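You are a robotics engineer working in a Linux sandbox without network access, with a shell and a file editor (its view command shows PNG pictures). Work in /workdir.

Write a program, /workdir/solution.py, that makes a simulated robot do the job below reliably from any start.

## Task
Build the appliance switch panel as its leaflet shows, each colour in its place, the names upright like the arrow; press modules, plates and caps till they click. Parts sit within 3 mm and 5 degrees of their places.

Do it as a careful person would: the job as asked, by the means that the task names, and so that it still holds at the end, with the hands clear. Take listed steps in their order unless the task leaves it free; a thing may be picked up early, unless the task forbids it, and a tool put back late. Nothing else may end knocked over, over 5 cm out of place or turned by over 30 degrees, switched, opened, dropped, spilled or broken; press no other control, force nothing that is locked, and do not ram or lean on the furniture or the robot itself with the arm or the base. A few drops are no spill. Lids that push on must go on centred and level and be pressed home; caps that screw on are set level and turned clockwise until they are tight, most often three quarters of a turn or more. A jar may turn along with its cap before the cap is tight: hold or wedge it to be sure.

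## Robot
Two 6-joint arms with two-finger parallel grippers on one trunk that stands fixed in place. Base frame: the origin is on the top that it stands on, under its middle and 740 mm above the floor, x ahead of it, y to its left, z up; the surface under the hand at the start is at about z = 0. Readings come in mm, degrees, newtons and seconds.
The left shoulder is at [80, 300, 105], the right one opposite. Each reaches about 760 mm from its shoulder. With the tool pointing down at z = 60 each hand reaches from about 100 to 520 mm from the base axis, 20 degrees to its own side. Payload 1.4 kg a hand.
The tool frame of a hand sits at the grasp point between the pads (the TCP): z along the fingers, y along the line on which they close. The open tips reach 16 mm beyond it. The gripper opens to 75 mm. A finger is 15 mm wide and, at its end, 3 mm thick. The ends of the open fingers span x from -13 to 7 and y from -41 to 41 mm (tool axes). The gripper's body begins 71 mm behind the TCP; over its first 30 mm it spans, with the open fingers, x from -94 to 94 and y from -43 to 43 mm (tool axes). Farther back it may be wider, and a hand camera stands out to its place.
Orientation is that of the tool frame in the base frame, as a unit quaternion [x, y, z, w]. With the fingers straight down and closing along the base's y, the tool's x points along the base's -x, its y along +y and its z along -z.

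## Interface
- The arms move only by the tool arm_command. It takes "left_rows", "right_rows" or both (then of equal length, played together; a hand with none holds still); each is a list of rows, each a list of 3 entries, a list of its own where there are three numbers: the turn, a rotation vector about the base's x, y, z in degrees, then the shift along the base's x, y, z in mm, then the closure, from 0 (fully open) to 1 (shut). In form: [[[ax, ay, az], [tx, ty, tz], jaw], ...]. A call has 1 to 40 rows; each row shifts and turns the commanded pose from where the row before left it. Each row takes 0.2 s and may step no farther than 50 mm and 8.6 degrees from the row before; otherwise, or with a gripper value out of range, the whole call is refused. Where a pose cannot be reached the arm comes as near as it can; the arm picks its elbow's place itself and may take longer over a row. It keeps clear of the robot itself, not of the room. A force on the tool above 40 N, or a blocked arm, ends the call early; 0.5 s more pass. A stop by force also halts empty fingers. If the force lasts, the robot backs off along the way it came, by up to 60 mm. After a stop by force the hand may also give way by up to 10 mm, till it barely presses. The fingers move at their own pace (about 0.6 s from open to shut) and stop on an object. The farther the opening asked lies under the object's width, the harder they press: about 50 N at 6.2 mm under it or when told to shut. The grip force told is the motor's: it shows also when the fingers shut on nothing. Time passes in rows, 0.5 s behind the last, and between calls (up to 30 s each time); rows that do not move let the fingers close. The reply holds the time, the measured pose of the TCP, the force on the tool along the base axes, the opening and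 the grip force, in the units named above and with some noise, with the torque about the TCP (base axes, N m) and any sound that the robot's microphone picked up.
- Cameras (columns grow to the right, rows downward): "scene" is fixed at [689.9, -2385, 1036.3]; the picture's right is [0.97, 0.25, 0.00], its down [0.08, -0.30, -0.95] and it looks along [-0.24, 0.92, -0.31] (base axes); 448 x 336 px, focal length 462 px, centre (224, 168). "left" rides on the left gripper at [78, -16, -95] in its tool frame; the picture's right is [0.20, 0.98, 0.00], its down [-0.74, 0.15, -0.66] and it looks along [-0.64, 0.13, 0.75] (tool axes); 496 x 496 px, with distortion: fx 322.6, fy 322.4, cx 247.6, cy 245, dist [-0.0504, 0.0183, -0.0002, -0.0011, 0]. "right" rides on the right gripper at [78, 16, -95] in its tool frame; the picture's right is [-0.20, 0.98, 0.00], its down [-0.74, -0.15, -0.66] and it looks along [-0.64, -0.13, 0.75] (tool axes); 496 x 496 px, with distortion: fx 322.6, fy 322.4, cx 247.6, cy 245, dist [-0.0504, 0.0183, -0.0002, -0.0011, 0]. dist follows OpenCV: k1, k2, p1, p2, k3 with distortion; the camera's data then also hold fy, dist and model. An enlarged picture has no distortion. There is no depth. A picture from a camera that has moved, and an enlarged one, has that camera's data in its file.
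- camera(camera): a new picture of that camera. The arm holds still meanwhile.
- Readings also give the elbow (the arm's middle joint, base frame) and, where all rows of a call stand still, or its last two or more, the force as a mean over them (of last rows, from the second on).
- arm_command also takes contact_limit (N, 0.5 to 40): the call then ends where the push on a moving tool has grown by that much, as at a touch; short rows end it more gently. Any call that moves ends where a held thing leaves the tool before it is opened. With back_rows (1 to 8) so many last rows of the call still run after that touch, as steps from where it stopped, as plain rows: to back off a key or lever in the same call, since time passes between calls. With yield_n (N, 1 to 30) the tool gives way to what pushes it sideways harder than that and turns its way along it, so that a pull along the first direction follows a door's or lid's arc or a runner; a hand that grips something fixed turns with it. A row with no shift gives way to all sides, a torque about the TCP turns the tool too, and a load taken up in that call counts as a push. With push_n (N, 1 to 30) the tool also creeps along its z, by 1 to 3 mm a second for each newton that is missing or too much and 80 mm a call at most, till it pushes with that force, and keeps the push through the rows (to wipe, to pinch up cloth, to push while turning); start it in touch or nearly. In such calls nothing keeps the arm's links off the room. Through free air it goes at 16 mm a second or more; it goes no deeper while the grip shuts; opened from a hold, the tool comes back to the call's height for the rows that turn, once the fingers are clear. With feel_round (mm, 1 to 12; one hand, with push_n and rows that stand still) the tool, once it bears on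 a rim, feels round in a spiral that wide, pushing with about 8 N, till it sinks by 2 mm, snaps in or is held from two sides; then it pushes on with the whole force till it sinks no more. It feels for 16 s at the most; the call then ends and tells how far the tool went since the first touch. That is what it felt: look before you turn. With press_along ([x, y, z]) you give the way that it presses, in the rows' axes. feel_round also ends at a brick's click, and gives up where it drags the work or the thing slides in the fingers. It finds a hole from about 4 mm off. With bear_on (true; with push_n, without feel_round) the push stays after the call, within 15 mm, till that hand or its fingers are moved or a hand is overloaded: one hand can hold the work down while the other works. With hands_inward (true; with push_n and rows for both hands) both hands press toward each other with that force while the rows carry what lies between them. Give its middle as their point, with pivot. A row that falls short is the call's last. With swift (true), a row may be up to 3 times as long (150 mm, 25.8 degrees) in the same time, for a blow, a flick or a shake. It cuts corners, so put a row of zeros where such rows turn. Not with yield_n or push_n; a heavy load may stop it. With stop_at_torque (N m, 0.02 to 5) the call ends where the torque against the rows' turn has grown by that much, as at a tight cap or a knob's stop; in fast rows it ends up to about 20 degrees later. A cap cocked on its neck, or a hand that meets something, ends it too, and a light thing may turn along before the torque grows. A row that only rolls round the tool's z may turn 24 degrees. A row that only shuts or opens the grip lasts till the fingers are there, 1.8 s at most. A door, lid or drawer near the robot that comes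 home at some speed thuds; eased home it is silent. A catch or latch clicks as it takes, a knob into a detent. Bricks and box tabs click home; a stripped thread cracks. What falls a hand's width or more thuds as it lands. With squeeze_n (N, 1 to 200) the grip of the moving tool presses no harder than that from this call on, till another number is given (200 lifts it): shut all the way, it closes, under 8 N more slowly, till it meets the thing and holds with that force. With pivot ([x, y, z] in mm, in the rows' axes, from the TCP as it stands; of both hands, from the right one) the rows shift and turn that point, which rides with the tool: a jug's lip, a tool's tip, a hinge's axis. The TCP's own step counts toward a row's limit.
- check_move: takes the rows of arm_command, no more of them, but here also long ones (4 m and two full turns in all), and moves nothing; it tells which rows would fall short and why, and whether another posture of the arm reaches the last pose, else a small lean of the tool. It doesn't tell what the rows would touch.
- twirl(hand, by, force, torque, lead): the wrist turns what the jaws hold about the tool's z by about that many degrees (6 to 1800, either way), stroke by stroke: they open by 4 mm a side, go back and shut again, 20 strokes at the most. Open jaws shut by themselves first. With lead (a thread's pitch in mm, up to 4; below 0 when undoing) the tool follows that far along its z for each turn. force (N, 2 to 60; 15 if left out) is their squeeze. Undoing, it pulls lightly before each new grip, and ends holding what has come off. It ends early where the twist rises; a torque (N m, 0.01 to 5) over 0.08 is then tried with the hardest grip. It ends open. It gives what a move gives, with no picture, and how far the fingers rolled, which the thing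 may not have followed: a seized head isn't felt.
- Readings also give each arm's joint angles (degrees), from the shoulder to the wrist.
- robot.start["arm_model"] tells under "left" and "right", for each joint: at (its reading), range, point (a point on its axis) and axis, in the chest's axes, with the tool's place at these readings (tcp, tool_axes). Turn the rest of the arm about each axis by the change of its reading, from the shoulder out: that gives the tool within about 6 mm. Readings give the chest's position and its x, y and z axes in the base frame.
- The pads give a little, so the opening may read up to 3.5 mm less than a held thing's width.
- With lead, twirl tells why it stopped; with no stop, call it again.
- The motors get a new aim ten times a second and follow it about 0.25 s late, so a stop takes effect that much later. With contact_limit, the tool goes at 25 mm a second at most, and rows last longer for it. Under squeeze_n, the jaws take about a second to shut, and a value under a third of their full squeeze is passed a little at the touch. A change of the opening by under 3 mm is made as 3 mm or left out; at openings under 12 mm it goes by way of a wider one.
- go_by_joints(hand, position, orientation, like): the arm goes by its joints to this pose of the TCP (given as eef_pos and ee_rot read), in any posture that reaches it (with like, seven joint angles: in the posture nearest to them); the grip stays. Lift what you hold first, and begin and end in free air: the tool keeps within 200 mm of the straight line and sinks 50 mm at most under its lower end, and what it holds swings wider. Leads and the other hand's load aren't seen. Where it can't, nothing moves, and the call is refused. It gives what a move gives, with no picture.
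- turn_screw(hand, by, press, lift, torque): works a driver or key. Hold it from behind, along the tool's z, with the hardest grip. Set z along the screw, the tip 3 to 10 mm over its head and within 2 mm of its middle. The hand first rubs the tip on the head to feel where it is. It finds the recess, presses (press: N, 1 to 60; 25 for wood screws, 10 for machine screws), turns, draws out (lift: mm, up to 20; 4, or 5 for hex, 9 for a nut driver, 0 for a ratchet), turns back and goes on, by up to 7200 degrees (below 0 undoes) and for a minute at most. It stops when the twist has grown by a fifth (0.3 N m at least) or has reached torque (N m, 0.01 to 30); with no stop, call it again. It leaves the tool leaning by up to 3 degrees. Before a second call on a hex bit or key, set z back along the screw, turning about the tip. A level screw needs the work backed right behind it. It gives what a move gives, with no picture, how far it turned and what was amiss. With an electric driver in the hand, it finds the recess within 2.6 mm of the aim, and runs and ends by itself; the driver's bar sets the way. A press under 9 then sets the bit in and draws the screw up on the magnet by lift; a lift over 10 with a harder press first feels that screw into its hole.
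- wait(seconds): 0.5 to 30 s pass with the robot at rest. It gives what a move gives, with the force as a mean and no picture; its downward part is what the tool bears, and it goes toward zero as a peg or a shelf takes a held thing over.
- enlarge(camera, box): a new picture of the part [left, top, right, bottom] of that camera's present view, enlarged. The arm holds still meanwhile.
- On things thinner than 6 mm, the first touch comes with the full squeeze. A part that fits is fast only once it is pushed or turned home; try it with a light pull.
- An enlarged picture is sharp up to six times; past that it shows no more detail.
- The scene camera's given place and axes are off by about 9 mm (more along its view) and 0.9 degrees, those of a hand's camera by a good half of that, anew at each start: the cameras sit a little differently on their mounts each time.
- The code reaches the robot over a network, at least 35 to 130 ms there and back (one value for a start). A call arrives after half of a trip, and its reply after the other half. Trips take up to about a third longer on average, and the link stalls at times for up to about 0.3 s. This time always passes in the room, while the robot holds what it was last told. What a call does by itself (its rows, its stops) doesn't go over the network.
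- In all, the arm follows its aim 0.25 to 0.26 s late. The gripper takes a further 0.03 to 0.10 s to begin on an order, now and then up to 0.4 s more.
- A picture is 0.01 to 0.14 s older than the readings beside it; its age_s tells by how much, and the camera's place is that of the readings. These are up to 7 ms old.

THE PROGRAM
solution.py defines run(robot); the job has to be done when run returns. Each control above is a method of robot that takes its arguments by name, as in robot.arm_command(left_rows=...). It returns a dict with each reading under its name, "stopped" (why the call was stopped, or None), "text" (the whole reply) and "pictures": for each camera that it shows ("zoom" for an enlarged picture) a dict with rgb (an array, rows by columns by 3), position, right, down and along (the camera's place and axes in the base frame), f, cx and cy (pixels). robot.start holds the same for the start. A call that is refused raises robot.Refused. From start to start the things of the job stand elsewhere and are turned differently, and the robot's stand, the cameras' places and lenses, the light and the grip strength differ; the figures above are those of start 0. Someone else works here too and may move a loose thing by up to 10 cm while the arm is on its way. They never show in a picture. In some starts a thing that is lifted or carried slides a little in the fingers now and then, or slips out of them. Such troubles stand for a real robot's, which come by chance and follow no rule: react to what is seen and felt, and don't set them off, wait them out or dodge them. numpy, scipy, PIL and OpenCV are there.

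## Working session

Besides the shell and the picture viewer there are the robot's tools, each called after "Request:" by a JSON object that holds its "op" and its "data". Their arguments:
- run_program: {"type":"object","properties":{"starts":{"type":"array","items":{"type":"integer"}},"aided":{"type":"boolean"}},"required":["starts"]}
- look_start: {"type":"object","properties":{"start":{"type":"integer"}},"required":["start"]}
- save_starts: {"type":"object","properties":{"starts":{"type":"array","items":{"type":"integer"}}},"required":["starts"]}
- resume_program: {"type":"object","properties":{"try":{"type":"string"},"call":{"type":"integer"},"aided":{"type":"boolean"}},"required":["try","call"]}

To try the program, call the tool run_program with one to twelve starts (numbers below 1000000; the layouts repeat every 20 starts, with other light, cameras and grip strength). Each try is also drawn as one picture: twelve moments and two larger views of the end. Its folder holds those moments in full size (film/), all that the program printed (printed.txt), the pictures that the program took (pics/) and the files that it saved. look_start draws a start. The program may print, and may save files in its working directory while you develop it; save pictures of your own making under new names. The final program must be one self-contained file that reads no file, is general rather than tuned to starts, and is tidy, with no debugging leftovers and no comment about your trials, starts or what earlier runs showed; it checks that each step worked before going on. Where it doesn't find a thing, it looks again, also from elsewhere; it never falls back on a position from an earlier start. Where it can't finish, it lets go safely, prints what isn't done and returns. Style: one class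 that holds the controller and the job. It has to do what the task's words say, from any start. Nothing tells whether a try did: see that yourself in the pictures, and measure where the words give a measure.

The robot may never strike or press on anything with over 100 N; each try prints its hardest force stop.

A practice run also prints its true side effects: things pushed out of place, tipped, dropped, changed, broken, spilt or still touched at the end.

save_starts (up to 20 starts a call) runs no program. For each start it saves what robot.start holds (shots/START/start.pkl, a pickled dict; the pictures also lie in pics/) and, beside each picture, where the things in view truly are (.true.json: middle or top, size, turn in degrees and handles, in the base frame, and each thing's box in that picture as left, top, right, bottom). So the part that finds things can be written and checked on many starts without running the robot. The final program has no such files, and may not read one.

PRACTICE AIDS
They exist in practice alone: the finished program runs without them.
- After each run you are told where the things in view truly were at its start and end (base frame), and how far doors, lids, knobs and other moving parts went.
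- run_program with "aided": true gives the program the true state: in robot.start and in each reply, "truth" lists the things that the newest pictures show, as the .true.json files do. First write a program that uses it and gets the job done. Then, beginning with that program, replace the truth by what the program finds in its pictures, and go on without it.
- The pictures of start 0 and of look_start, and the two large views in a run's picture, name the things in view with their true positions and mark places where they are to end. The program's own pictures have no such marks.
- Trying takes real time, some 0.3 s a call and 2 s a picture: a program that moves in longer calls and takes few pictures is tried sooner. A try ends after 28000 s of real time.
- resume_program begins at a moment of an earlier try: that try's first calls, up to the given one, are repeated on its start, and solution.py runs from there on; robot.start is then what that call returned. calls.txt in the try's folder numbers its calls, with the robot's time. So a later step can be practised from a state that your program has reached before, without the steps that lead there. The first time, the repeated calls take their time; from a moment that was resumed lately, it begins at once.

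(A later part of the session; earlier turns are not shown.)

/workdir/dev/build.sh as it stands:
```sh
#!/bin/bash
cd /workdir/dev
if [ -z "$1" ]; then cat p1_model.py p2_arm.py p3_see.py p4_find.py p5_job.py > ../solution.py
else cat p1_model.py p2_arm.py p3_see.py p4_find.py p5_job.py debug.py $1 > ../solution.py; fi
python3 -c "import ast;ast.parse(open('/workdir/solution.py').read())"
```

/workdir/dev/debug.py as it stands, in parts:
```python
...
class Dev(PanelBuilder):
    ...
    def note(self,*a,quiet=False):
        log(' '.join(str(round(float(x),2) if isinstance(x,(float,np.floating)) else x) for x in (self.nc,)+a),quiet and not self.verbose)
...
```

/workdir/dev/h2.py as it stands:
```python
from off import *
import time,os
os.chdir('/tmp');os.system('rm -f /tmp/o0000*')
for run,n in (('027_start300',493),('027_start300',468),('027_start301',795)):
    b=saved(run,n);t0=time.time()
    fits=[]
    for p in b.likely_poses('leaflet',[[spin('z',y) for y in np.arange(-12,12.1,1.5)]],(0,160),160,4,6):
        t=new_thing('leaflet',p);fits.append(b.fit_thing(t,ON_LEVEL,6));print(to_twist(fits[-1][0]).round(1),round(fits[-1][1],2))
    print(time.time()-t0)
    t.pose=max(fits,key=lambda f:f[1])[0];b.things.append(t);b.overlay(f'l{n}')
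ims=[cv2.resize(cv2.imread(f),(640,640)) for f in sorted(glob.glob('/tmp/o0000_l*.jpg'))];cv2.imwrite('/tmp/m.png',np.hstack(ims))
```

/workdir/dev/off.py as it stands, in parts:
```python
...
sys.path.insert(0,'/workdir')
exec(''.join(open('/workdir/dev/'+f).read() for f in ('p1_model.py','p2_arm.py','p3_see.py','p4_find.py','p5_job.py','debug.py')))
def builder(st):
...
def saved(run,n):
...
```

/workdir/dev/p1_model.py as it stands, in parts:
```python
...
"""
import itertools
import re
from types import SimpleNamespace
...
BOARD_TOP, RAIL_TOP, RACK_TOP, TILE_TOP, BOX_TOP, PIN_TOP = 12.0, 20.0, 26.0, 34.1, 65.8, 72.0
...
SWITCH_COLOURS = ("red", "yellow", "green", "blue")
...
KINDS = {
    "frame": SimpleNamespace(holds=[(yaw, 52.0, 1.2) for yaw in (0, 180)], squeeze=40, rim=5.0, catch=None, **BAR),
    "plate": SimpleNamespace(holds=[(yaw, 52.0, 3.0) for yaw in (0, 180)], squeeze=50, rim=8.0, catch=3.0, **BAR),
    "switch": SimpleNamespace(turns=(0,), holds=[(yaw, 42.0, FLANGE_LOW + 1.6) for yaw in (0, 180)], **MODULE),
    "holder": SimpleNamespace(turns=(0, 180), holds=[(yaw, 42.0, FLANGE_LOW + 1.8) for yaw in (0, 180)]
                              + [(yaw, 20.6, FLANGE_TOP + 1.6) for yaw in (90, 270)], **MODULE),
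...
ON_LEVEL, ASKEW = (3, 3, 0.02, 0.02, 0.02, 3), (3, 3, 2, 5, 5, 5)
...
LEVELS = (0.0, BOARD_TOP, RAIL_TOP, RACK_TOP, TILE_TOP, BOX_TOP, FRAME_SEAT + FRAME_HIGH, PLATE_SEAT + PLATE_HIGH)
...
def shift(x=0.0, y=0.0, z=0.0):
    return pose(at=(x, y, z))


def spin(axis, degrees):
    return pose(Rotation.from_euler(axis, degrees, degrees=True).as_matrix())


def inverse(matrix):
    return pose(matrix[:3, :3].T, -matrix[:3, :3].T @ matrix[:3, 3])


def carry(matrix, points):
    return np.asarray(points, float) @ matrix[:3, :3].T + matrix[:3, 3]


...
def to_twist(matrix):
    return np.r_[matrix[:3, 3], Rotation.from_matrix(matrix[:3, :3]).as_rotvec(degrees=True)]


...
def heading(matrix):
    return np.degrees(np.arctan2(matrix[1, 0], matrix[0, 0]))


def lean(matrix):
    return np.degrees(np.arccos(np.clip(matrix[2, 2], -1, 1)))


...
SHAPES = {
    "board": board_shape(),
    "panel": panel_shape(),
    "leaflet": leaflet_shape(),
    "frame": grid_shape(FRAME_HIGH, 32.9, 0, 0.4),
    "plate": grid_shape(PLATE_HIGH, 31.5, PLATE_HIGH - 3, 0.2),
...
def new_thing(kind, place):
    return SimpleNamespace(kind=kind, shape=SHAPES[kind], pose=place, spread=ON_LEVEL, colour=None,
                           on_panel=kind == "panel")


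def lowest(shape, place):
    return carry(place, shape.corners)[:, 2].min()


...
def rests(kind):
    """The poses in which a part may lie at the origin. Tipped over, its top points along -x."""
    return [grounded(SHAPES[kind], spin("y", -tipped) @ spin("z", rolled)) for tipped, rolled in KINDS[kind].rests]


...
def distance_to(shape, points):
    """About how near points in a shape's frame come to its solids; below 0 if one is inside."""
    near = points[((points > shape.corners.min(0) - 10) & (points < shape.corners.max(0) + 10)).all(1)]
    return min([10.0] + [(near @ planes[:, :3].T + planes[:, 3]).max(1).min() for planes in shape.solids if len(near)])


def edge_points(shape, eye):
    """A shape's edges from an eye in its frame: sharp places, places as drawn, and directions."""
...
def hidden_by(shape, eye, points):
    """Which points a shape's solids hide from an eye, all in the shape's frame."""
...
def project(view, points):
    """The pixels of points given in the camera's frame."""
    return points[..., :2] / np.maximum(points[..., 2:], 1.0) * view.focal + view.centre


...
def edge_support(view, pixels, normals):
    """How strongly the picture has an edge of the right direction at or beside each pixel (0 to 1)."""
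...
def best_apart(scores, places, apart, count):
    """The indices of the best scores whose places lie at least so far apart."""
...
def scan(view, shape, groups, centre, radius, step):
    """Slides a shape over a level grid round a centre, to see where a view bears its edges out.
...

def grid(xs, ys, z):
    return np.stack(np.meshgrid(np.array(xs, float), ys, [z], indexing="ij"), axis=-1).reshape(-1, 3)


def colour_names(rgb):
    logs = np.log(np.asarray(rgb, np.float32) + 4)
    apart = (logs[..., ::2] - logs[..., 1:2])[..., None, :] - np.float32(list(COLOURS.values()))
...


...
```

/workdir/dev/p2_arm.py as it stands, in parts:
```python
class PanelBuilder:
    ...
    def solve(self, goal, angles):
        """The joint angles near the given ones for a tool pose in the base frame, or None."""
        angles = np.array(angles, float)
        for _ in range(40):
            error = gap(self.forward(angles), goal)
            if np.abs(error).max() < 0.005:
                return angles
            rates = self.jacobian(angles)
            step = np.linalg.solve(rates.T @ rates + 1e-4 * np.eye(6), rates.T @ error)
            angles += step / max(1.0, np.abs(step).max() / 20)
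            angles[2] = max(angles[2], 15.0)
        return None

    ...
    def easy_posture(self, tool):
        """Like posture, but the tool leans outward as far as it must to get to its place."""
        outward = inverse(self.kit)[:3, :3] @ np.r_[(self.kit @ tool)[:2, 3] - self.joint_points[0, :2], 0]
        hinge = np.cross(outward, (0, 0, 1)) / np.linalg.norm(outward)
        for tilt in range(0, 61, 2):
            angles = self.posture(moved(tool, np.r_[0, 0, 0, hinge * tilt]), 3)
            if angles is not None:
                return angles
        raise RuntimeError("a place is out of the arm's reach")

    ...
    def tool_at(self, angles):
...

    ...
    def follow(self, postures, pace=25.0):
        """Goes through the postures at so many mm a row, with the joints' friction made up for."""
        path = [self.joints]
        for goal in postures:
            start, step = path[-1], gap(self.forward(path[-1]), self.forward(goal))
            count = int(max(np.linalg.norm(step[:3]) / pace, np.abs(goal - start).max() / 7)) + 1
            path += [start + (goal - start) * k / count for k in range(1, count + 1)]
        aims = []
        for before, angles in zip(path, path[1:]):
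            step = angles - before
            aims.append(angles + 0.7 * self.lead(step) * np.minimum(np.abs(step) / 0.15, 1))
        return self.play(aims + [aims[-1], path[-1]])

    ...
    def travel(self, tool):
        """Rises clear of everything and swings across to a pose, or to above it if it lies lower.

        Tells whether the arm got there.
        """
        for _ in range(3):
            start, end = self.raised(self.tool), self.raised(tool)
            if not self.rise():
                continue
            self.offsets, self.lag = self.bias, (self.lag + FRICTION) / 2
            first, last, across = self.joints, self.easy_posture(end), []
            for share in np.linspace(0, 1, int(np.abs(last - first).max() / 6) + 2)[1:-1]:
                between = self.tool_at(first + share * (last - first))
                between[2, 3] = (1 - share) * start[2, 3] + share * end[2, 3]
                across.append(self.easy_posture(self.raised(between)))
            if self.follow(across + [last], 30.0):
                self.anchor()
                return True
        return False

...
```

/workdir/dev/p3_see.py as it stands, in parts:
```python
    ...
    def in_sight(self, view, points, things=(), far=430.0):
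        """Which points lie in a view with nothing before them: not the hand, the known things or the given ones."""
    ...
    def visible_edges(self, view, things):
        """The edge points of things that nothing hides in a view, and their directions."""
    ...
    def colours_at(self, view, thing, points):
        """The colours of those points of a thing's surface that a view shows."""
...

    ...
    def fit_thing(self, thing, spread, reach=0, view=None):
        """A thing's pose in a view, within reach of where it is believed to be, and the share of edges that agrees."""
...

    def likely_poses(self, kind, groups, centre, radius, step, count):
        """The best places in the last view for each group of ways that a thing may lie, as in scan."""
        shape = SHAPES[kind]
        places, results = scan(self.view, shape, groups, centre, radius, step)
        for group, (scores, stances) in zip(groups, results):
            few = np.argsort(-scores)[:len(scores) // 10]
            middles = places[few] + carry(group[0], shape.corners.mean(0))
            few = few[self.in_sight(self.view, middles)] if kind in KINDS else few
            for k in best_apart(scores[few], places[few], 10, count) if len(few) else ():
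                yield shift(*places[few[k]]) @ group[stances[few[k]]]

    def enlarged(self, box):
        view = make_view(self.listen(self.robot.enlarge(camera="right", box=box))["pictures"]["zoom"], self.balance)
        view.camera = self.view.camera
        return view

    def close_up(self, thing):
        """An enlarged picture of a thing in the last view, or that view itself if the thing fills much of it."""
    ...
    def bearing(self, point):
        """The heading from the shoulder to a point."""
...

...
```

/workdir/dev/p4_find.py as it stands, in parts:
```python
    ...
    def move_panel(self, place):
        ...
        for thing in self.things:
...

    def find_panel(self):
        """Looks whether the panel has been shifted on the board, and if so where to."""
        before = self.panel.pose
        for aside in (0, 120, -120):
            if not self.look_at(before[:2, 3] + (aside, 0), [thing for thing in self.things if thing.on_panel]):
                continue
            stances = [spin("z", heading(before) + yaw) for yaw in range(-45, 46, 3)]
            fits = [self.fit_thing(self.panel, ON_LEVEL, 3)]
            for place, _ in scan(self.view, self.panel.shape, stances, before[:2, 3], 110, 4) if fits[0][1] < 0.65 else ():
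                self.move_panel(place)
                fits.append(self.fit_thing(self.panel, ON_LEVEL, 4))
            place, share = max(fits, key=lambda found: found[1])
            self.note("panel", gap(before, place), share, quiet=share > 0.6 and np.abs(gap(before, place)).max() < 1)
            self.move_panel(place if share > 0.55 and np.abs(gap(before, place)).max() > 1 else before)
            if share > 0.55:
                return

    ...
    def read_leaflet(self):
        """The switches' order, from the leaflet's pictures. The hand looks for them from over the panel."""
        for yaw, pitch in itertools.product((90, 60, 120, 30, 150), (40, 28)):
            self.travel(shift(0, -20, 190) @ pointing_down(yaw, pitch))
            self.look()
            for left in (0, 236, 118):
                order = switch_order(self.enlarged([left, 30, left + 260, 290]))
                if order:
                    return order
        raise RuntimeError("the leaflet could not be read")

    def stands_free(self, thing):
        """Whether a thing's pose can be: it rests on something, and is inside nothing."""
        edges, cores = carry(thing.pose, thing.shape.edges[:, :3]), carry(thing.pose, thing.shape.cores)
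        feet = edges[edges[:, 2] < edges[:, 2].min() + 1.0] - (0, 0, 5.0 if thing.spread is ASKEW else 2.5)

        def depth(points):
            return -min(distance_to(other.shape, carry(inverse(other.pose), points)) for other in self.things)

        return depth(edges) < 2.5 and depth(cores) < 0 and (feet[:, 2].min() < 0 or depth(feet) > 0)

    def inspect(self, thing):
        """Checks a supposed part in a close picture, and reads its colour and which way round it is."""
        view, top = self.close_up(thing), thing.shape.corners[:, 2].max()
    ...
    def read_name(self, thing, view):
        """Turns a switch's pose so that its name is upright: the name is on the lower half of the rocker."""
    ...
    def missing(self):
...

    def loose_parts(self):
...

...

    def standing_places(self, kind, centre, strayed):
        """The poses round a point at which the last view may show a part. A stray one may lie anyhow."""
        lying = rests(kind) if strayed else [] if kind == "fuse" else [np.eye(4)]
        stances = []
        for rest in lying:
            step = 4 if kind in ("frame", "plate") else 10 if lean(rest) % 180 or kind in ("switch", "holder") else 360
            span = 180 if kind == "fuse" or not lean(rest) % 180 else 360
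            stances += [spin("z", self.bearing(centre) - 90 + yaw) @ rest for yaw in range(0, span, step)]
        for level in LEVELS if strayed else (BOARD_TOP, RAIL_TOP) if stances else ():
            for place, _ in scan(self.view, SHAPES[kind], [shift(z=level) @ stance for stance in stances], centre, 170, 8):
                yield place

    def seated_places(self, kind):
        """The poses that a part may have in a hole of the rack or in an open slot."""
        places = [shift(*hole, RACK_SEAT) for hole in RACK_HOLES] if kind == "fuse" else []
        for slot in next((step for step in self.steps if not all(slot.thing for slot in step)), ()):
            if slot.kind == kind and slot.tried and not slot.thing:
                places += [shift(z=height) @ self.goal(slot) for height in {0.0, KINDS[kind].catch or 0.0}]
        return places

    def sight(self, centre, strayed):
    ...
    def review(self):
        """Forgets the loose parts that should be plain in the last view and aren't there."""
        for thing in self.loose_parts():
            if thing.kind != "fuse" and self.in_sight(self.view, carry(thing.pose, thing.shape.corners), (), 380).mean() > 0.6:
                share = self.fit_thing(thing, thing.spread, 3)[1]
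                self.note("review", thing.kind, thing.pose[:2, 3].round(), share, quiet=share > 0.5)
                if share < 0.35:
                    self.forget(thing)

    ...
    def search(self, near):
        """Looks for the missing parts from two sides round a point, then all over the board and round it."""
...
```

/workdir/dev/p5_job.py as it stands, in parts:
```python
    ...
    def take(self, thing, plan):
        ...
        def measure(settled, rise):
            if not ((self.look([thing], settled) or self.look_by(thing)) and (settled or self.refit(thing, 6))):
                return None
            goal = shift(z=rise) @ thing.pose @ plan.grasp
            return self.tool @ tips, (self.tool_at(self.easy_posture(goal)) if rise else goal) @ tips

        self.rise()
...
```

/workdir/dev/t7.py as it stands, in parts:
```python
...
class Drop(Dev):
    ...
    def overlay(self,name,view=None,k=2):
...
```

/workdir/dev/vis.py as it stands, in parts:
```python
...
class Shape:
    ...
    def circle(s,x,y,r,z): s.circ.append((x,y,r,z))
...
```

View /tmp/m.png

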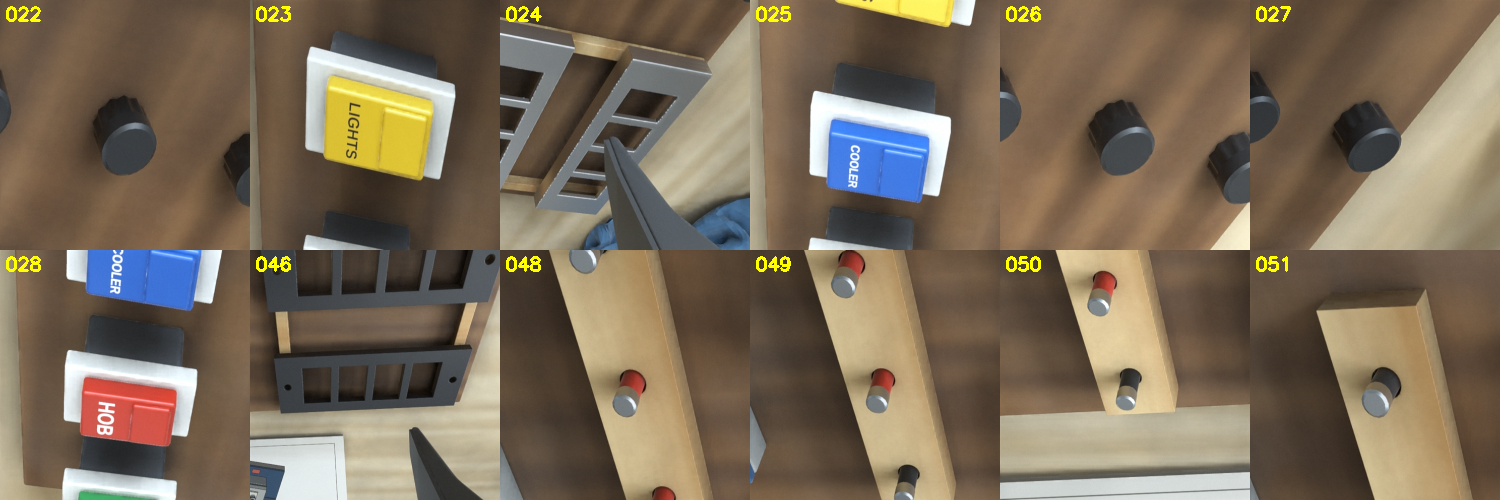

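```bash
cd /workdir/dev; python3 - <<'EOF'
import re
s=open('p4_find.py').read()
def rep(a,b):
    global s
    assert s.count(a)==1,(s.count(a),a)
    s=s.replace(a,b)
def repdef(name,new):
    global s
    m=re.search(r'    def %s\(.*?(?=\n    def |\Z)'%name,s,re.S)
    s=s[:m.start()]+new.strip('\n')+'\n'+s[m.end():]
rep('''            stances = [spin("z", heading(before) + yaw) for yaw in range(-45, 46, 3)]
            fits = [self.fit_thing(self.panel, ON_LEVEL, 3)]
            for place, _ in scan(self.view, self.panel.shape, stances, before[:2, 3], 110, 4) if fits[0][1] < 0.65 else ():
                self.move_panel(place)
                fits.append(self.fit_thing(self.panel, ON_LEVEL, 4))
''','''            fits = [self.fit_thing(self.panel, ON_LEVEL, 3)]
            if fits[0][1] < 0.65:
                stances = [spin("z", heading(before) + yaw) for yaw in range(-45, 46, 2)]
                for place in self.likely_poses("panel", [stances], before[:2, 3], 110, 2, 4):
                    self.move_panel(place)
                    fits.append(self.fit_thing(self.panel, ON_LEVEL, 4))
''')
rep('''                if order:
                    return order
        raise RuntimeError("the leaflet could not be read")
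''','''                if order:
                    self.locate_leaflet()
                    return order
        raise RuntimeError("the leaflet could not be read")

    def locate_leaflet(self):
        """Notes where the last view shows the leaflet behind the board, so that the hand keeps clear of it."""
        behind = self.board.shape.corners[:, 1].max() + 15
        stances = [spin("z", yaw) for yaw in np.arange(-12, 12.1, 1.5)]
        fits = [self.fit_thing(new_thing("leaflet", place), ON_LEVEL, 6)
                for place in self.likely_poses("leaflet", [stances], (0, behind + 150), 150, 4, 6)]
        place, share = max((fit for fit in fits if fit[0][1, 3] > behind), key=lambda fit: fit[1], default=(None, 0))
        self.note("leaflet", place is not None and to_twist(place).round(), share, quiet=share > 0.6)
        if share > 0.55:
            self.things.append(new_thing("leaflet", place))
''')
repdef('stands_free','''
    def stands_free(self, thing, overlap=2.5):
        """Whether a thing's pose can be: it rests on something, and reaches no deeper than that into anything."""
        edges, cores = carry(thing.pose, thing.shape.edges[:, :3]), carry(thing.pose, thing.shape.cores)
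        feet = edges[edges[:, 2] < edges[:, 2].min() + 1.0] - (0, 0, 5.0 if thing.spread is ASKEW else 2.5)

        def depth(points):
            return -min(distance_to(other.shape, carry(inverse(other.pose), points)) for other in self.things)

        return (feet[:, 2].min() < 0 or depth(feet) > 0) and depth(cores) < 0 and depth(edges) < overlap
''')
repdef('inspect','''
    def inspect(self, rivals):
        """Of the parts supposed in one spot, the one that a close picture bears out, or None."""
        view, least = self.close_up(rivals[0]), 0.68 if rivals[0].kind in ("fuse", "cap") else 0.55
        for thing in rivals:
            thing.pose, thing.share = self.fit_thing(thing, thing.spread, 2, view)
            self.note("rival", thing.kind, to_twist(thing.pose).round(), thing.share, thing.spread is ASKEW, quiet=True)
        thing = max(rivals, key=lambda thing: thing.share + 0.06 * (lean(thing.pose) < 1) - 0.1 * (thing.spread is ASKEW))
        return thing if thing.share > least and self.looks_right(thing, view) else None

    def looks_right(self, thing, view):
        """Whether a supposed part has the colours of its kind. Reads its own colour, and which way round it is."""
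        def shade(patch):
            colours = self.colours_at(view, thing, patch)
            return np.median(colours, axis=0) if len(colours) > 2 else np.full(3, np.nan)

        def sleeve(radius, heights):
            return [carry(spin("z", angle), (radius, 0, z)) for angle in range(0, 360, 15) for z in heights]

        top = thing.shape.corners[:, 2].max()
        if thing.kind == "fuse":
            body, ends = shade(sleeve(3.0, (11, 13, 15, 17))), shade(sleeve(3.12, (2, 4, 21, 23)))
            self.note("inspect fuse", body.round(), ends.round(), quiet=True)
            thing.colour = "red" if colour_names(body) == "red" else "black"
            return body[1] < 0.75 * ends[1]
        if thing.kind == "cap":
            self.note("inspect cap", shade(sleeve(7.5, (4, 8, 12))).round(), np.median(self.view.smooth), quiet=True)
            return shade(sleeve(7.5, (4, 8, 12))).max() < 1.1 * np.median(self.view.smooth)
        if thing.kind in ("frame", "plate"):
            colour = shade(grid(np.arange(-68, 69, 4), (-21, 21), top))
        else:
            colour = shade(np.vstack([grid((-4, 0, 4), (-12, -9, 9, 12), top), grid((-10.5, 10.5), (-8, 0, 8), 35.5),
                                      grid((-6, 0, 6), (-15, 15), 35.5)]))
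        self.note("inspect", thing.kind, colour.round(), quiet=True)
        if np.isnan(colour).any():
            return lean(thing.pose) > 150
        if thing.kind == "switch" and lean(thing.pose) < 20:
            thing.colour = str(colour_names(colour))
            return thing.colour in SWITCH_COLOURS and self.read_name(thing, view)
        return (colour_names(colour) in SWITCH_COLOURS) if thing.kind == "switch" else colour_names(colour) == "grey"
''')
repdef('standing_places','''
    def standing_places(self, kind, centre, strayed):
        """The poses round a point at which the last view may show a part. A stray one may lie anyhow."""
        shape, eye = SHAPES[kind], self.view.camera[:3, 3]
        small, long = kind in ("fuse", "cap"), kind in ("frame", "plate")
        levels = LEVELS if strayed else (BOARD_TOP, RAIL_TOP)
        scanned = levels if long else (BOARD_TOP, BOX_TOP) if strayed else (BOARD_TOP,)
        groups = []
        for rest, level in itertools.product(rests(kind) if strayed else [np.eye(4)], scanned):
            step = 4 if long else 10 if lean(rest) % 180 or not small else 360
            span = 180 if small or not lean(rest) % 180 else 360
            groups.append([shift(z=level) @ spin("z", self.bearing(centre) - 90 + yaw) @ rest for yaw in range(0, span, step)])
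        for place in self.likely_poses(kind, groups, centre, 170, 1 if small else 2, 8):
            middle = shape.corners.mean(0)
            ray, floor = carry(place, middle) - eye, lowest(shape, place)
            ends = [np.eye(4), shift(*middle) @ spin("y", 180) @ shift(*-middle)][:1 + (kind == "cap" and 0 < lean(place) < 180)]
            for level, end in itertools.product(levels, ends):
                if abs(level - floor) < (1 if long else 33):
                    yield shift(*(ray * (level - floor) / ray[2])) @ place @ end
''')
repdef('sight','''
    def supposed_parts(self, kind, centre, strayed):
        """The parts of a kind that the last view may show round a point, each with its share of edges."""
        for place in self.seated_places(kind):
            thing = new_thing(kind, place)
            if np.linalg.norm(place[:2, 3] - centre) < 140:
                thing.share, thing.seated = max(0.5, self.fit_thing(thing, ON_LEVEL, 2)[1]) + 0.1, True
                yield thing
        for place in self.standing_places(kind, centre, strayed) if strayed or kind != "fuse" else ():
            thing = new_thing(kind, place)
            if not self.stands_free(thing, np.inf):
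                continue
            thing.pose, thing.share = self.fit_thing(thing, ON_LEVEL, 3)
            if strayed and thing.share > 0.3:
                place, better = self.fit_thing(thing, ASKEW, 3)
                if better > thing.share + 0.1:
                    thing.pose, thing.spread, thing.share = place, ASKEW, better - 0.1
            if thing.share > 0.5 and self.stands_free(thing):
                self.note("seen", kind, to_twist(thing.pose).round(), thing.share, thing.spread is ASKEW, quiet=True)
                yield thing

    def sight(self, centre, strayed):
        """Adds the missing parts that the last view shows round a point."""
        def pixel(thing):
            return project(self.view, carry(inverse(self.view.camera) @ thing.pose, thing.shape.corners.mean(0)))

        supposed = [thing for kind in self.missing() for thing in self.supposed_parts(kind, centre, strayed)]
        supposed.sort(key=lambda thing: -thing.share)
        while supposed:
            first = supposed[0]
            near = [thing.kind == first.kind and np.linalg.norm(pixel(thing) - pixel(first)) < 14 for thing in supposed]
            rivals = [thing for thing in itertools.compress(supposed, near) if thing.seated or self.stands_free(thing)]
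            supposed = [thing for thing, rival in zip(supposed, near) if not rival]
            known = any(np.linalg.norm(pixel(other) - pixel(first)) < 8 for other in self.loose_parts())
            thing = self.inspect(rivals[:8]) if rivals and first.kind in self.missing() and not known else None
            if thing:
                self.things.insert(0 if strayed else len(self.things), thing)
                self.note("found", thing.kind, thing.colour, to_twist(thing.pose).round(), thing.share, thing.spread is ASKEW, quiet=not strayed)
                self.overlay("found")
''')
rep('if share < 0.35:','if share < 0.45:')
open('p4_find.py','w').write(s)
s=open('p1_model.py').read()
rep('''colour=None,
                           on_panel=kind == "panel")''','''colour=None, share=0.0,
                           seated=False, on_panel=kind == "panel")''')
open('p1_model.py','w').write(s)
EOF
cat > h3.py <<'EOF'
from off import *
import time,os
os.chdir('/tmp')
for run,n,kind,c in (('027_start300',468,'fuse',(-141,100)),('027_start300',481,'fuse',(-141,100)),('027_start303',411,'fuse',(-71,101)),('027_start303',418,'fuse',(-71,101)),('027_start301',431,'fuse',(-141,96)),('027_start300',618,'cap',(163,60)),('027_start301',745,'cap',(163,60))):
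    b=saved(run,n);t0=time.time()
    b.things=[t for t in b.things if t.kind!='cap' or kind!='cap']
    b.things.append(new_thing('leaflet',shift(0,165,0)))
    r=sorted(b.supposed_parts(kind,np.array(c,float),True),key=lambda t:-t.share)
    print(run,n,kind,round(time.time()-t0,1),len(r))
    for t in r[:12 if kind=='cap' else 5]: print('   ',carry(t.pose,t.shape.corners.mean(0)).round(),round(lean(t.pose)),round(t.share,2),t.spread is ASKEW)
EOF
python3 h3.py
```

```text
027_start300 468 fuse 13.0 7
    [-165.   63.   28.] 0 0.77 False
    [-165.   -9.   28.] 0 0.74 False
    [-165.   27.   28.] 0 0.7 False
    [-136.  150.    3.] 90 0.69 False
    [-165.   99.   28.] 0 0.6 False
027_start300 481 fuse 15.0 8
    [-165.   -9.   28.] 0 0.86 False
    [-136.  151.    3.] 90 0.76 False
    [-165.   27.   28.] 0 0.74 False
    [-165.   63.   28.] 0 0.73 False
    [-165.   99.   28.] 0 0.6 False
027_start303 411 fuse 18.1 3
    [-165.   27.   28.] 0 0.6 False
    [-165.   63.   28.] 0 0.6 False
    [-165.   99.   28.] 0 0.6 False
027_start303 418 fuse 17.8 7
    [-27.  43.  46.] 0 0.9 False
    [-27.  54.  46.] 0 0.87 False
    [-165.   27.   28.] 0 0.78 False
    [-165.   63.   28.] 0 0.76 False
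    [-165.   99.   28.] 0 0.6 False
027_start301 431 fuse 20.8 9
    [-165.   63.   28.] 0 0.73 False
    [-165.   27.   28.] 0 0.66 False
    [-140.   98.   24.] 0 0.61 False
    [13. 89. 37.] 90 0.6 False
    [-165.   -9.   28.] 0 0.6 False
027_start300 618 cap 27.7 19
    [163.  64.  20.] 0 0.87 False
    [163.  21.  20.] 0 0.87 False
    [171. 116.  20.] 0 0.79 False
    [163.  20.  19.] 90 0.68 False
    [163.  21.  20.] 180 0.67 False
    [228. 122.  27.] 90 0.66 False
    [163.  64.  20.] 180 0.66 False
    [175. 119.  19.] 90 0.61 False
    [171. 116.  20.] 180 0.6 False
    [163.  21.  19.] 90 0.59 False
    [223. 123.  33.] 90 0.59 False
    [62. 44. 94.] 88 0.58 True
027_start301 745 cap 16.1 0
```

```bash
cd /workdir/dev; cat > h4.py <<'EOF'
from off import *
import time,os,cProfile,pstats
os.chdir('/tmp');os.system('rm -f /tmp/o0000*')
for run,n,p in (('027_start303',411,(-57,110,15)),('027_start303',418,(-57,110,15)),('027_start301',745,(163,60,12))):
    b=saved(run,n)
    im=cv2.resize(b.view.rgb[...,::-1],None,fx=1.3,fy=1.3,interpolation=cv2.INTER_CUBIC)
    x,y=(project(b.view,carry(inverse(b.view.camera),p))*1.3).astype(int);cv2.circle(im,(x,y),25,(0,255,255),1)
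    cv2.imwrite(f'o0000_{n}.jpg',im[::-1,::-1])
ims=[cv2.imread(f) for f in sorted(glob.glob('/tmp/o0000_*.jpg'))];cv2.imwrite('/tmp/m.png',np.hstack(ims))
b=saved('027_start300',481)
cProfile.run("list(b.supposed_parts('fuse',np.array((-141,100.)),True))",'/tmp/p');pstats.Stats('/tmp/p').sort_stats('cumtime').print_stats(14)
EOF
python3 h4.py | cut -c1-150 | tail -22
```

```text
         349889 function calls (346259 primitive calls) in 19.396 seconds

   Ordered by: cumulative time
   List reduced from 268 to 14 due to restriction <14>

   ncalls  tottime  percall  cumtime  percall filename:lineno(function)
        1    0.000    0.000   19.396   19.396 {built-in method builtins.exec}
        1    0.000    0.000   19.396   19.396 <string>:1(<module>)
        8    0.001    0.000   19.396    2.424 <string>:1315(supposed_parts)
      145    0.019    0.000   17.003    0.117 <string>:1288(standing_places)
       33    0.011    0.000   16.970    0.514 <string>:1061(likely_poses)
        1    0.001    0.001   16.485   16.485 <string>:565(scan)
       38    0.014    0.000   16.380    0.431 <string>:584(score)
       38    0.627    0.016   16.252    0.428 {built-in method builtins.sum}
     4557    0.089    0.000   15.626    0.003 <string>:591(<genexpr>)
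     4519    0.926    0.000   15.536    0.003 <string>:578(layer)
      640    1.885    0.003   10.501    0.016 <string>:470(image_edges)
     1320    6.052    0.005    6.052    0.005 <string>:465(project)
      424    3.954    0.009    4.486    0.011 <string>:522(edge_support)
    21156    2.724    0.000    2.724    0.000 {method 'reduce' of 'numpy.ufunc' objects}
```

View /tmp/m.png

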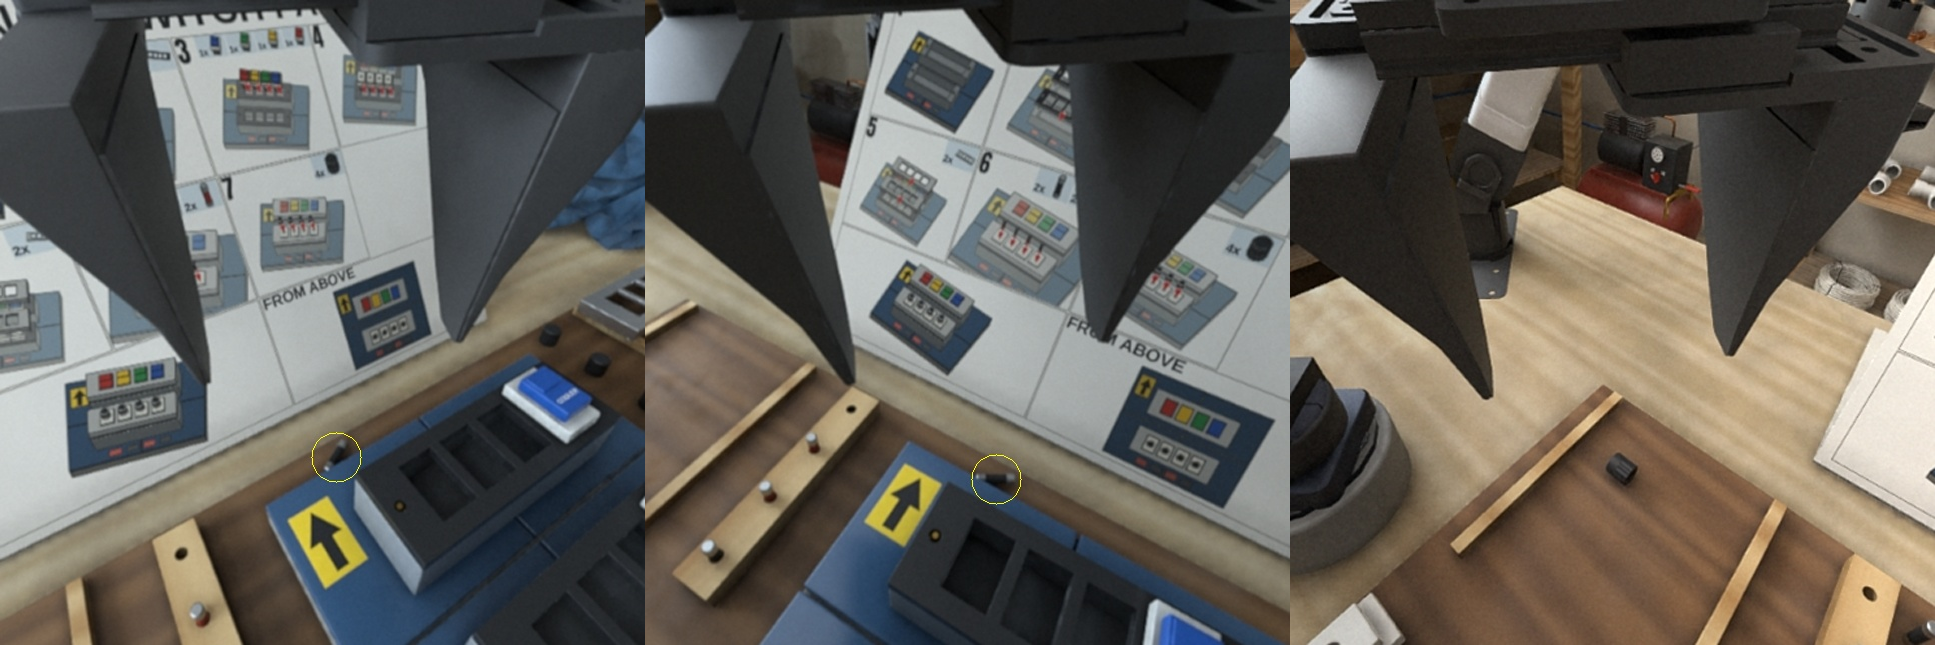

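```bash
cd /workdir/dev; cat > ed.py <<'EOF'
import re
class F:
    def __init__(s,f): s.f=f;s.s=open(f).read()
    def rep(s,a,b):
        assert s.s.count(a)==1,(s.s.count(a),a)
        s.s=s.s.replace(a,b);return s
    def meth(s,name,new):
        m=re.search(r'    def %s\(.*?(?=\n    def |\n    # ----|\n    @|\n\ndef |\Z)'%name,s.s,re.S)
        s.s=s.s[:m.start()]+(new.strip('\n')+'\n' if new else '')+s.s[m.end()+(not new):];return s
    def func(s,name,new):
        m=re.search(r'^def %s\(.*?(?=\n\n[^ \n]|\Z)'%name,s.s,re.S|re.M)
        s.s=s.s[:m.start()]+new.strip('\n')+'\n'+s.s[m.end():];return s
    def save(s): open(s.f,'w').write(s.s)
EOF
python3 - <<'EOF'
from ed import F
f=F('p1_model.py')
f.rep('import itertools\n','import functools\nimport itertools\n')
f.func('scan','''
def scan(view, shape, groups, centre, radius, step, unexplained):
    """Slides a shape over a level grid round a centre, to see where a view's unexplained edges bear it out.

    Each group is a list of ways it may lie, as poses over the origin. Returns the grid's points
    and, for each group, the best score at each point and the number of the pose that has it.
    """
    extent = max(np.abs(carry(stance, shape.corners)[:, :2]).max() for group in groups for stance in group)
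    cells, margin = int(radius / step), int(extent / step) + 2
    size, line = 2 * cells + 1, np.arange(-cells, cells + 1) * step
    first = np.add(centre, -(cells + margin) * step)
    lens = np.array([[view.focal[0], 0, view.centre[0]], [0, view.focal[1], view.centre[1]], [0, 0, 1]])
    to_pixels, pixels = lens @ inverse(view.camera)[:3], np.indices(view.size, np.float32).T

    @functools.cache
    def support(*way):
        vanishing = np.float32(to_pixels[:, :3] @ way)
        along = vanishing[:2] - pixels * vanishing[2]
        return edge_support(view, pixels, along[..., ::-1] * np.float32((-1, 1))) * unexplained

    @functools.cache
    def layer(height, *way):
        level = np.array([[0, step, first[0]], [step, 0, first[1]], [0, 0, height * step], [0, 0, 1.0]])
        return cv2.warpPerspective(support(*way), to_pixels @ level, (size + 2 * margin,) * 2,
                                   flags=cv2.INTER_NEAREST | cv2.WARP_INVERSE_MAP)

    def score(stance):
        eye = carry(inverse(shift(*centre) @ stance), view.camera[:3, 3])
        points, _, ways = edge_points(shape, eye)
        shown = np.nonzero(~hidden_by(shape, eye, points))[0]
        shown = shown[::len(shown) // 160 + 1]
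        ways = np.rint(2.4 * ways[shown] @ stance[:3, :3].T)
        ways *= np.sign(ways @ (25, 5, 1))[:, None]
        return sum(layer(z, *way)[margin + x:margin + x + size, margin + y:margin + y + size] for (x, y, z), way
                   in zip(np.rint(carry(stance, points[shown]) / step).astype(int), ways)).ravel() / len(shown)

    scores = [np.array([score(stance) for stance in group]) for group in groups]
    return grid(line + centre[0], line + centre[1], 0), [(each.max(0), each.argmax(0)) for each in scores]
''')
f.save()
f=F('p3_see.py')
f.meth('likely_poses','''
    def likely_poses(self, kind, groups, centre, radius, step, count):
        """The best places in the last view for each group of ways that a thing may lie, as in scan."""
        view, shape, unexplained = self.view, SHAPES[kind], np.ones(self.view.size[::-1], np.uint8)
        known = self.visible_edges(view, [self.board] if kind == "panel" else self.things)[0]
        x, y = np.rint(project(view, carry(inverse(view.camera), known))).astype(int).T
        unexplained[y, x] = 0
        places, results = scan(view, shape, groups, centre, radius, step, cv2.erode(unexplained, np.ones((4, 4))))
        for group, (scores, stances) in zip(groups, results):
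            few = np.argsort(-scores)[:len(scores) // 10]
            middles = places[few] + carry(group[0], shape.corners.mean(0))
            few = few[self.in_sight(view, middles)] if kind in KINDS else few
            for k in best_apart(scores[few], places[few], 10, count) if len(few) else ():
                yield shift(*places[few[k]]) @ group[stances[few[k]]]
''').save()
EOF
sed -i "s/('027_start301',745,'cap',(163,60))/('027_start301',745,'cap',(-260,60))/" h3.py; python3 h3.py; python3 h2.py
```

```text
027_start300 468 fuse 5.2 6
    [-165.   63.   28.] 0 0.77 False
    [-165.   -9.   28.] 0 0.74 False
    [-165.   27.   28.] 0 0.7 False
    [-136.  150.    3.] 90 0.69 False
    [-165.   99.   28.] 0 0.6 False
027_start300 481 fuse 4.4 5
    [-165.   -9.   28.] 0 0.86 False
    [-136.  151.    3.] 90 0.76 False
    [-165.   27.   28.] 0 0.74 False
    [-165.   63.   28.] 0 0.73 False
    [-165.   99.   28.] 0 0.6 False
027_start303 411 fuse 3.9 4
    [-165.   27.   28.] 0 0.6 False
    [-165.   63.   28.] 0 0.6 False
    [-165.   99.   28.] 0 0.6 False
    [-147.   70.   24.] 0 0.53 False
027_start303 418 fuse 3.8 3
    [-165.   27.   28.] 0 0.78 False
    [-165.   63.   28.] 0 0.76 False
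    [-165.   99.   28.] 0 0.6 False
027_start301 431 fuse 3.6 10
    [-165.   63.   28.] 0 0.73 False
    [-165.   27.   28.] 0 0.66 False
    [-140.   98.   24.] 0 0.61 False
    [-165.   -9.   28.] 0 0.6 False
    [-165.   99.   28.] 0 0.6 False
027_start300 618 cap 4.6 13
    [163.  64.  20.] 0 0.87 False
    [163.  21.  20.] 0 0.87 False
    [171. 116.  20.] 0 0.79 False
    [163. -23.  20.] 0 0.78 False
    [162.  64.  21.] 1 0.76 True
    [163.  20.  19.] 90 0.68 False
    [163.  21.  20.] 180 0.67 False
    [163.  64.  20.] 180 0.66 False
    [163. -22.  20.] 180 0.62 False
    [171. 116.  20.] 180 0.6 False
    [163.  21.  19.] 90 0.59 False
    [165.  63.  19.] 90 0.57 False
027_start301 745 cap 6.2 2
    [-310.   73.   19.] 90 0.78 False
    [-310.   73.   19.] 90 0.75 False
[-156.6  176.2    0.    -0.     0.    -3. ] 0.54
[-144.4  175.7   -0.    -0.     0.     0.9] 0.42
[-137.6  167.3   -0.    -0.     0.     4.2] 0.42
[-159.9  271.6   -0.     0.    -0.    13.2] 0.14
[-132.3  189.     0.    -0.     0.    10.4] 0.26
[-158.6  186.     0.     0.    -0.    -6.8] 0.42
1.0200932025909424
[ -1.  165.3   0.   -0.   -0.   -3.1] 0.93
[ 15.9 164.4   0.   -0.   -0.   -3.1] 0.65
[ 28.1 163.7  -0.    0.    0.   -3.1] 0.62
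[-11.8 165.8   0.    0.    0.   -3.1] 0.9
[-68.  168.9   0.   -0.    0.   -3.1] 0.84
[-80.  169.5   0.   -0.    0.   -3.1] 0.86
1.0396499633789062
[-132.    0.   -0.    0.   -0.  -12.] 0.0
[135.9   0.1  -0.   -0.    0.   -8.6] 0.04
[-92.2   0.7   0.   -0.   -0.  -10.3] 0.14
[148.   0.  -0.   0.  -0.  -9.] 0.0
[123.7   0.4  -0.   -0.    0.   -5.9] 0.06
[111.9   4.1  -0.    0.    0.   -8.8] 0.08
0.4380033016204834
```

```bash
cd /workdir/dev; cat > h5.py <<'EOF'
from off import *
import time,os
os.chdir('/tmp')
for run,n,kind,c in (('027_start303',411,'fuse',(-71,101)),('027_start303',418,'fuse',(-71,101))):
    b=saved(run,n);t0=time.time()
    b.things.append(new_thing('leaflet',shift(0,165,0)))
    for p in b.standing_places(kind,np.array(c,float),True):
        t=new_thing(kind,p);m=carry(p,t.shape.corners.mean(0))
        if np.linalg.norm(m[:2]-(-57,110))<20:
            q,s=b.fit_thing(t,ON_LEVEL,3);print(n,m.round(),round(lean(p)),b.stands_free(t,np.inf),round(s,2),carry(q,t.shape.corners.mean(0)).round(1))
    best=[]
    for yaw in range(0,180,10):
        t=new_thing(kind,shift(-57,110,12)@spin('z',yaw)@rests('fuse')[0]);q,s=b.fit_thing(t,ON_LEVEL,10);best.append((round(s,2),yaw,carry(q,t.shape.corners.mean(0)).round(1).tolist()))
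    print(sorted(best)[-3:])
EOF
python3 h5.py
```

```text
[(0.45, 0, [-55.8, 108.5, 15.1]), (0.45, 20, [-55.6, 108.8, 15.1]), (0.45, 30, [-56.8, 110.0, 15.1])]
[(0.46, 20, [-57.0, 109.6, 15.1]), (0.49, 110, [-46.5, 110.5, 15.1]), (0.53, 30, [-57.0, 109.9, 15.1])]
```

```bash
cd /workdir/dev; cat > h5.py <<'EOF'
from off import *
import time,os
os.chdir('/tmp');ims=[]
for run,n,kind,c in (('027_start303',411,'fuse',(-71,101)),('027_start303',418,'fuse',(-71,101))):
    b=saved(run,n);t0=time.time()
    b.things.append(new_thing('leaflet',shift(0,165,0)))
    g=[[shift(z=12)@spin('z',y)@rests('fuse')[0] for y in range(0,180,10)]]
    im=cv2.resize(b.view.rgb[...,::-1],None,fx=1.8,fy=1.8,interpolation=cv2.INTER_CUBIC)
    for k,p in enumerate(b.likely_poses('fuse',g,c,170,1,60)):
        m=carry(p,(0,0,12.5))
        if np.linalg.norm(m[:2]-(-57,110))<8: print(n,k,m)
        x,y=(project(b.view,carry(inverse(b.view.camera),m))*1.8).astype(int);cv2.putText(im,str(k),(x,y),0,.4,(0,255,255),1)
    ims.append(im[:600])
cv2.imwrite('/tmp/m.png',np.hstack(ims))
EOF
python3 h5.py
```

```text
418 38 [-55.7  111.95  15.12]
```

View /tmp/m.png

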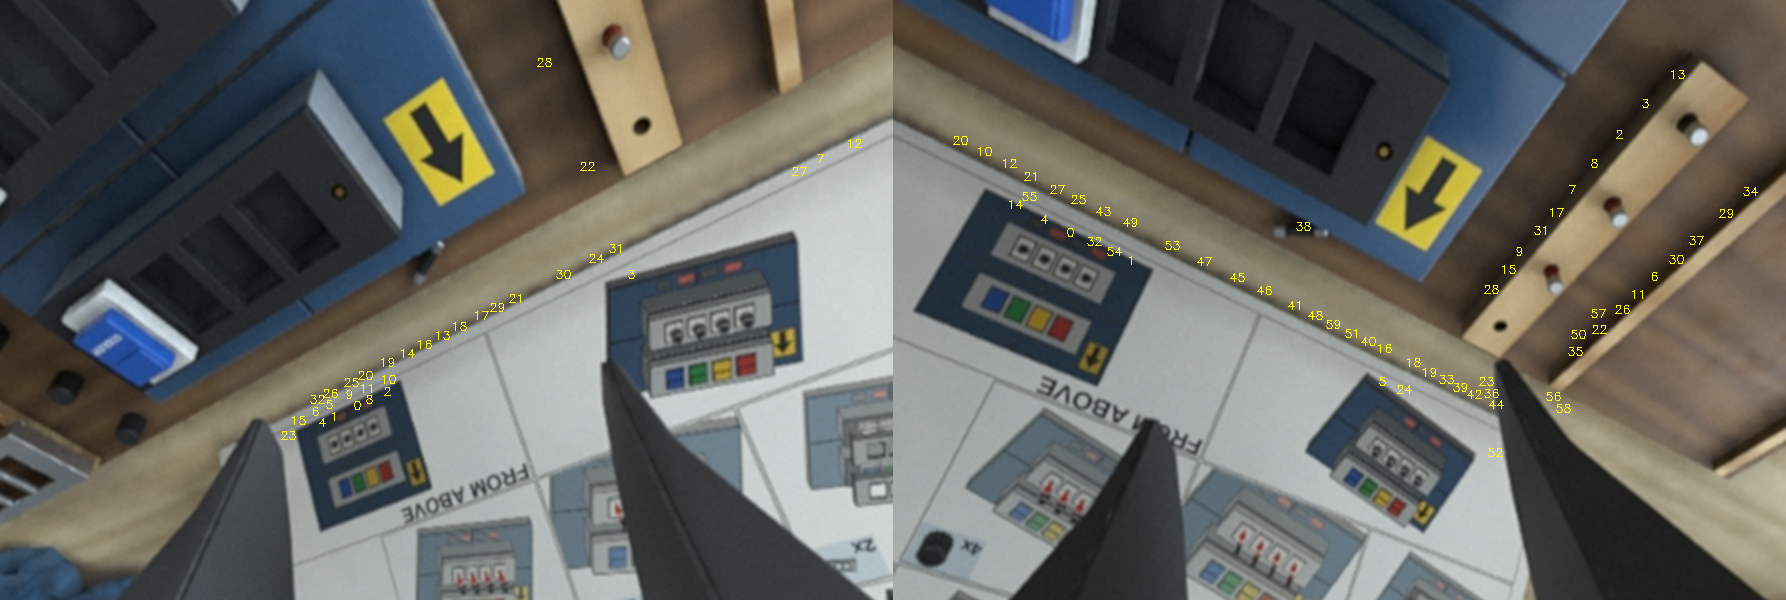

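```bash
cd /workdir/dev; python3 - <<'EOF'
from ed import F
f=F('p1_model.py')
f.rep('''def grid(xs, ys, z):''','''def without_ridges(scores, half=24):
    """A scan's scores less what runs on in a line: any stretch of a long edge looks a little like a small part."""
    square = scores.reshape(round(np.sqrt(len(scores))), -1)
    wide, ridges = cv2.dilate(square, np.ones((3, 3))), []
    for angle in np.radians(np.arange(0, 180, 7.5)):
        end = np.rint(half * np.array([np.cos(angle), np.sin(angle)])).astype(int)
        line = cv2.line(np.zeros((2 * half + 1,) * 2, np.uint8), half - end, half + end, 1)
        ridges.append(cv2.morphologyEx(wide, cv2.MORPH_OPEN, line))
    return (square - 0.7 * np.max(ridges, axis=0)).ravel()


def grid(xs, ys, z):''').save()
f=F('p3_see.py')
f.rep('''            few = np.argsort(-scores)[:len(scores) // 10]
''','''            scores = without_ridges(scores) if kind in ("fuse", "cap") else scores
            few = np.argsort(-scores)[:len(scores) // 5]
''').save()
EOF
python3 h5.py; python3 h3.py
```

```text
411 21 [-57.26 111.85  15.12]
418 0 [-55.7  111.95  15.12]
027_start300 468 fuse 4.3 6
    [-165.   63.   28.] 0 0.77 False
    [-165.   -9.   28.] 0 0.74 False
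    [-165.   27.   28.] 0 0.7 False
    [-137.  150.    3.] 90 0.66 False
    [-165.   99.   28.] 0 0.6 False
027_start300 481 fuse 4.1 5
    [-165.   -9.   28.] 0 0.86 False
    [-136.  151.    3.] 90 0.76 False
    [-165.   27.   28.] 0 0.74 False
    [-165.   63.   28.] 0 0.73 False
    [-165.   99.   28.] 0 0.6 False
027_start303 411 fuse 4.6 4
    [-165.   27.   28.] 0 0.6 False
    [-165.   63.   28.] 0 0.6 False
    [-165.   99.   28.] 0 0.6 False
    [-147.   70.   24.] 0 0.53 False
027_start303 418 fuse 4.1 5
    [-165.   27.   28.] 0 0.78 False
    [-27.  46.  46.] 2 0.77 True
    [-165.   63.   28.] 0 0.76 False
    [-165.   99.   28.] 0 0.6 False
    [-29.  32.  85.] 0 0.54 False
027_start301 431 fuse 5.9 9
    [-165.   63.   28.] 0 0.73 False
    [-165.   27.   28.] 0 0.66 False
    [-140.   98.   24.] 0 0.61 False
    [-165.   -9.   28.] 0 0.6 False
    [-165.   99.   28.] 0 0.6 False
027_start300 618 cap 9.6 16
    [163.  64.  20.] 0 0.87 False
    [163.  21.  20.] 0 0.87 False
    [171. 116.  20.] 0 0.79 False
    [163. -23.  20.] 0 0.78 False
    [162.  64.  21.] 1 0.76 True
    [163.  20.  19.] 90 0.68 False
    [163.  21.  20.] 180 0.67 False
    [163.  64.  20.] 180 0.66 False
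    [62. 45. 93.] 88 0.61 True
    [163. -22.  20.] 180 0.61 False
    [171. 116.  20.] 180 0.6 False
    [163.  21.  19.] 90 0.59 False
027_start301 745 cap 6.4 2
    [-310.   73.   19.] 90 0.78 False
    [-310.   73.   19.] 90 0.75 False
```

```bash
cd /workdir/dev; python3 - <<'EOF'
from ed import F
f=F('p2_arm.py')
f.rep('''        raise RuntimeError("a place is out of the arm's reach")''','''        return None''')
f.rep('''"""Like posture, but the tool leans outward as far as it must to get to its place."""''','''"""Like posture, but the tool leans outward as far as it must to get to its place."""''')
f.rep('''        path = [self.joints]
        for goal in postures:''','''        if any(goal is None for goal in postures):
            return False
        path = [self.joints]
        for goal in postures:''')
f.rep('''across = self.joints, self.easy_posture(end), []
''','''across = self.joints, self.easy_posture(end), []
            if last is None:
                return False
''')
f.rep('''            if self.follow(across + [last], 30.0):''','''            if self.follow([angles for angles in across if angles is not None] + [last], 30.0):''')
f.save()
f=F('p5_job.py')
f.rep('''            return self.tool @ tips, (self.tool_at(self.easy_posture(goal)) if rise else goal) @ tips
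''','''            angles = self.easy_posture(goal) if rise else None
            return self.tool @ tips, (goal if angles is None else self.tool_at(angles)) @ tips
''').save()
f=F('p4_find.py')
f.rep('''            if thing.share > 0.5 and self.stands_free(thing):''','''            if thing.share > (0.38 if strayed and kind in ("fuse", "cap") else 0.5) and self.stands_free(thing):''')
f.rep('''        view, least = self.close_up(rivals[0]), 0.68 if rivals[0].kind in ("fuse", "cap") else 0.55''','''        view, least = self.close_up(rivals[0]), {"fuse": 0.6, "cap": 0.66}.get(rivals[0].kind, 0.55)''')
f.save()
EOF
python3 h3.py | head -24; ./build.sh t7.py
```

```text
027_start300 468 fuse 4.5 10
    [-165.   63.   28.] 0 0.77 False
    [-165.   -9.   28.] 0 0.74 False
    [-165.   27.   28.] 0 0.7 False
    [-137.  150.    3.] 90 0.66 False
    [-165.   99.   28.] 0 0.6 False
027_start300 481 fuse 5.9 11
    [-165.   -9.   28.] 0 0.86 False
    [-136.  151.    3.] 90 0.76 False
    [-165.   27.   28.] 0 0.74 False
    [-165.   63.   28.] 0 0.73 False
    [-165.   99.   28.] 0 0.6 False
027_start303 411 fuse 5.5 8
    [-165.   27.   28.] 0 0.6 False
    [-165.   63.   28.] 0 0.6 False
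    [-165.   99.   28.] 0 0.6 False
    [-147.   70.   24.] 0 0.53 False
    [-232.  170.    3.] 90 0.47 False
027_start303 418 fuse 5.4 14
    [-165.   27.   28.] 0 0.78 False
    [-27.  46.  46.] 2 0.77 True
    [-165.   63.   28.] 0 0.76 False
    [-165.   99.   28.] 0 0.6 False
    [-29.  32.  85.] 0 0.54 False
```

```bash
cd /workdir/dev; ./build.sh full.py; cat full.py; mkdir -p ../old/v028; cp p*.py debug.py ../old/v028/
```

```text
def run(robot):
    b=Dev(robot);b.report(b.run)
```

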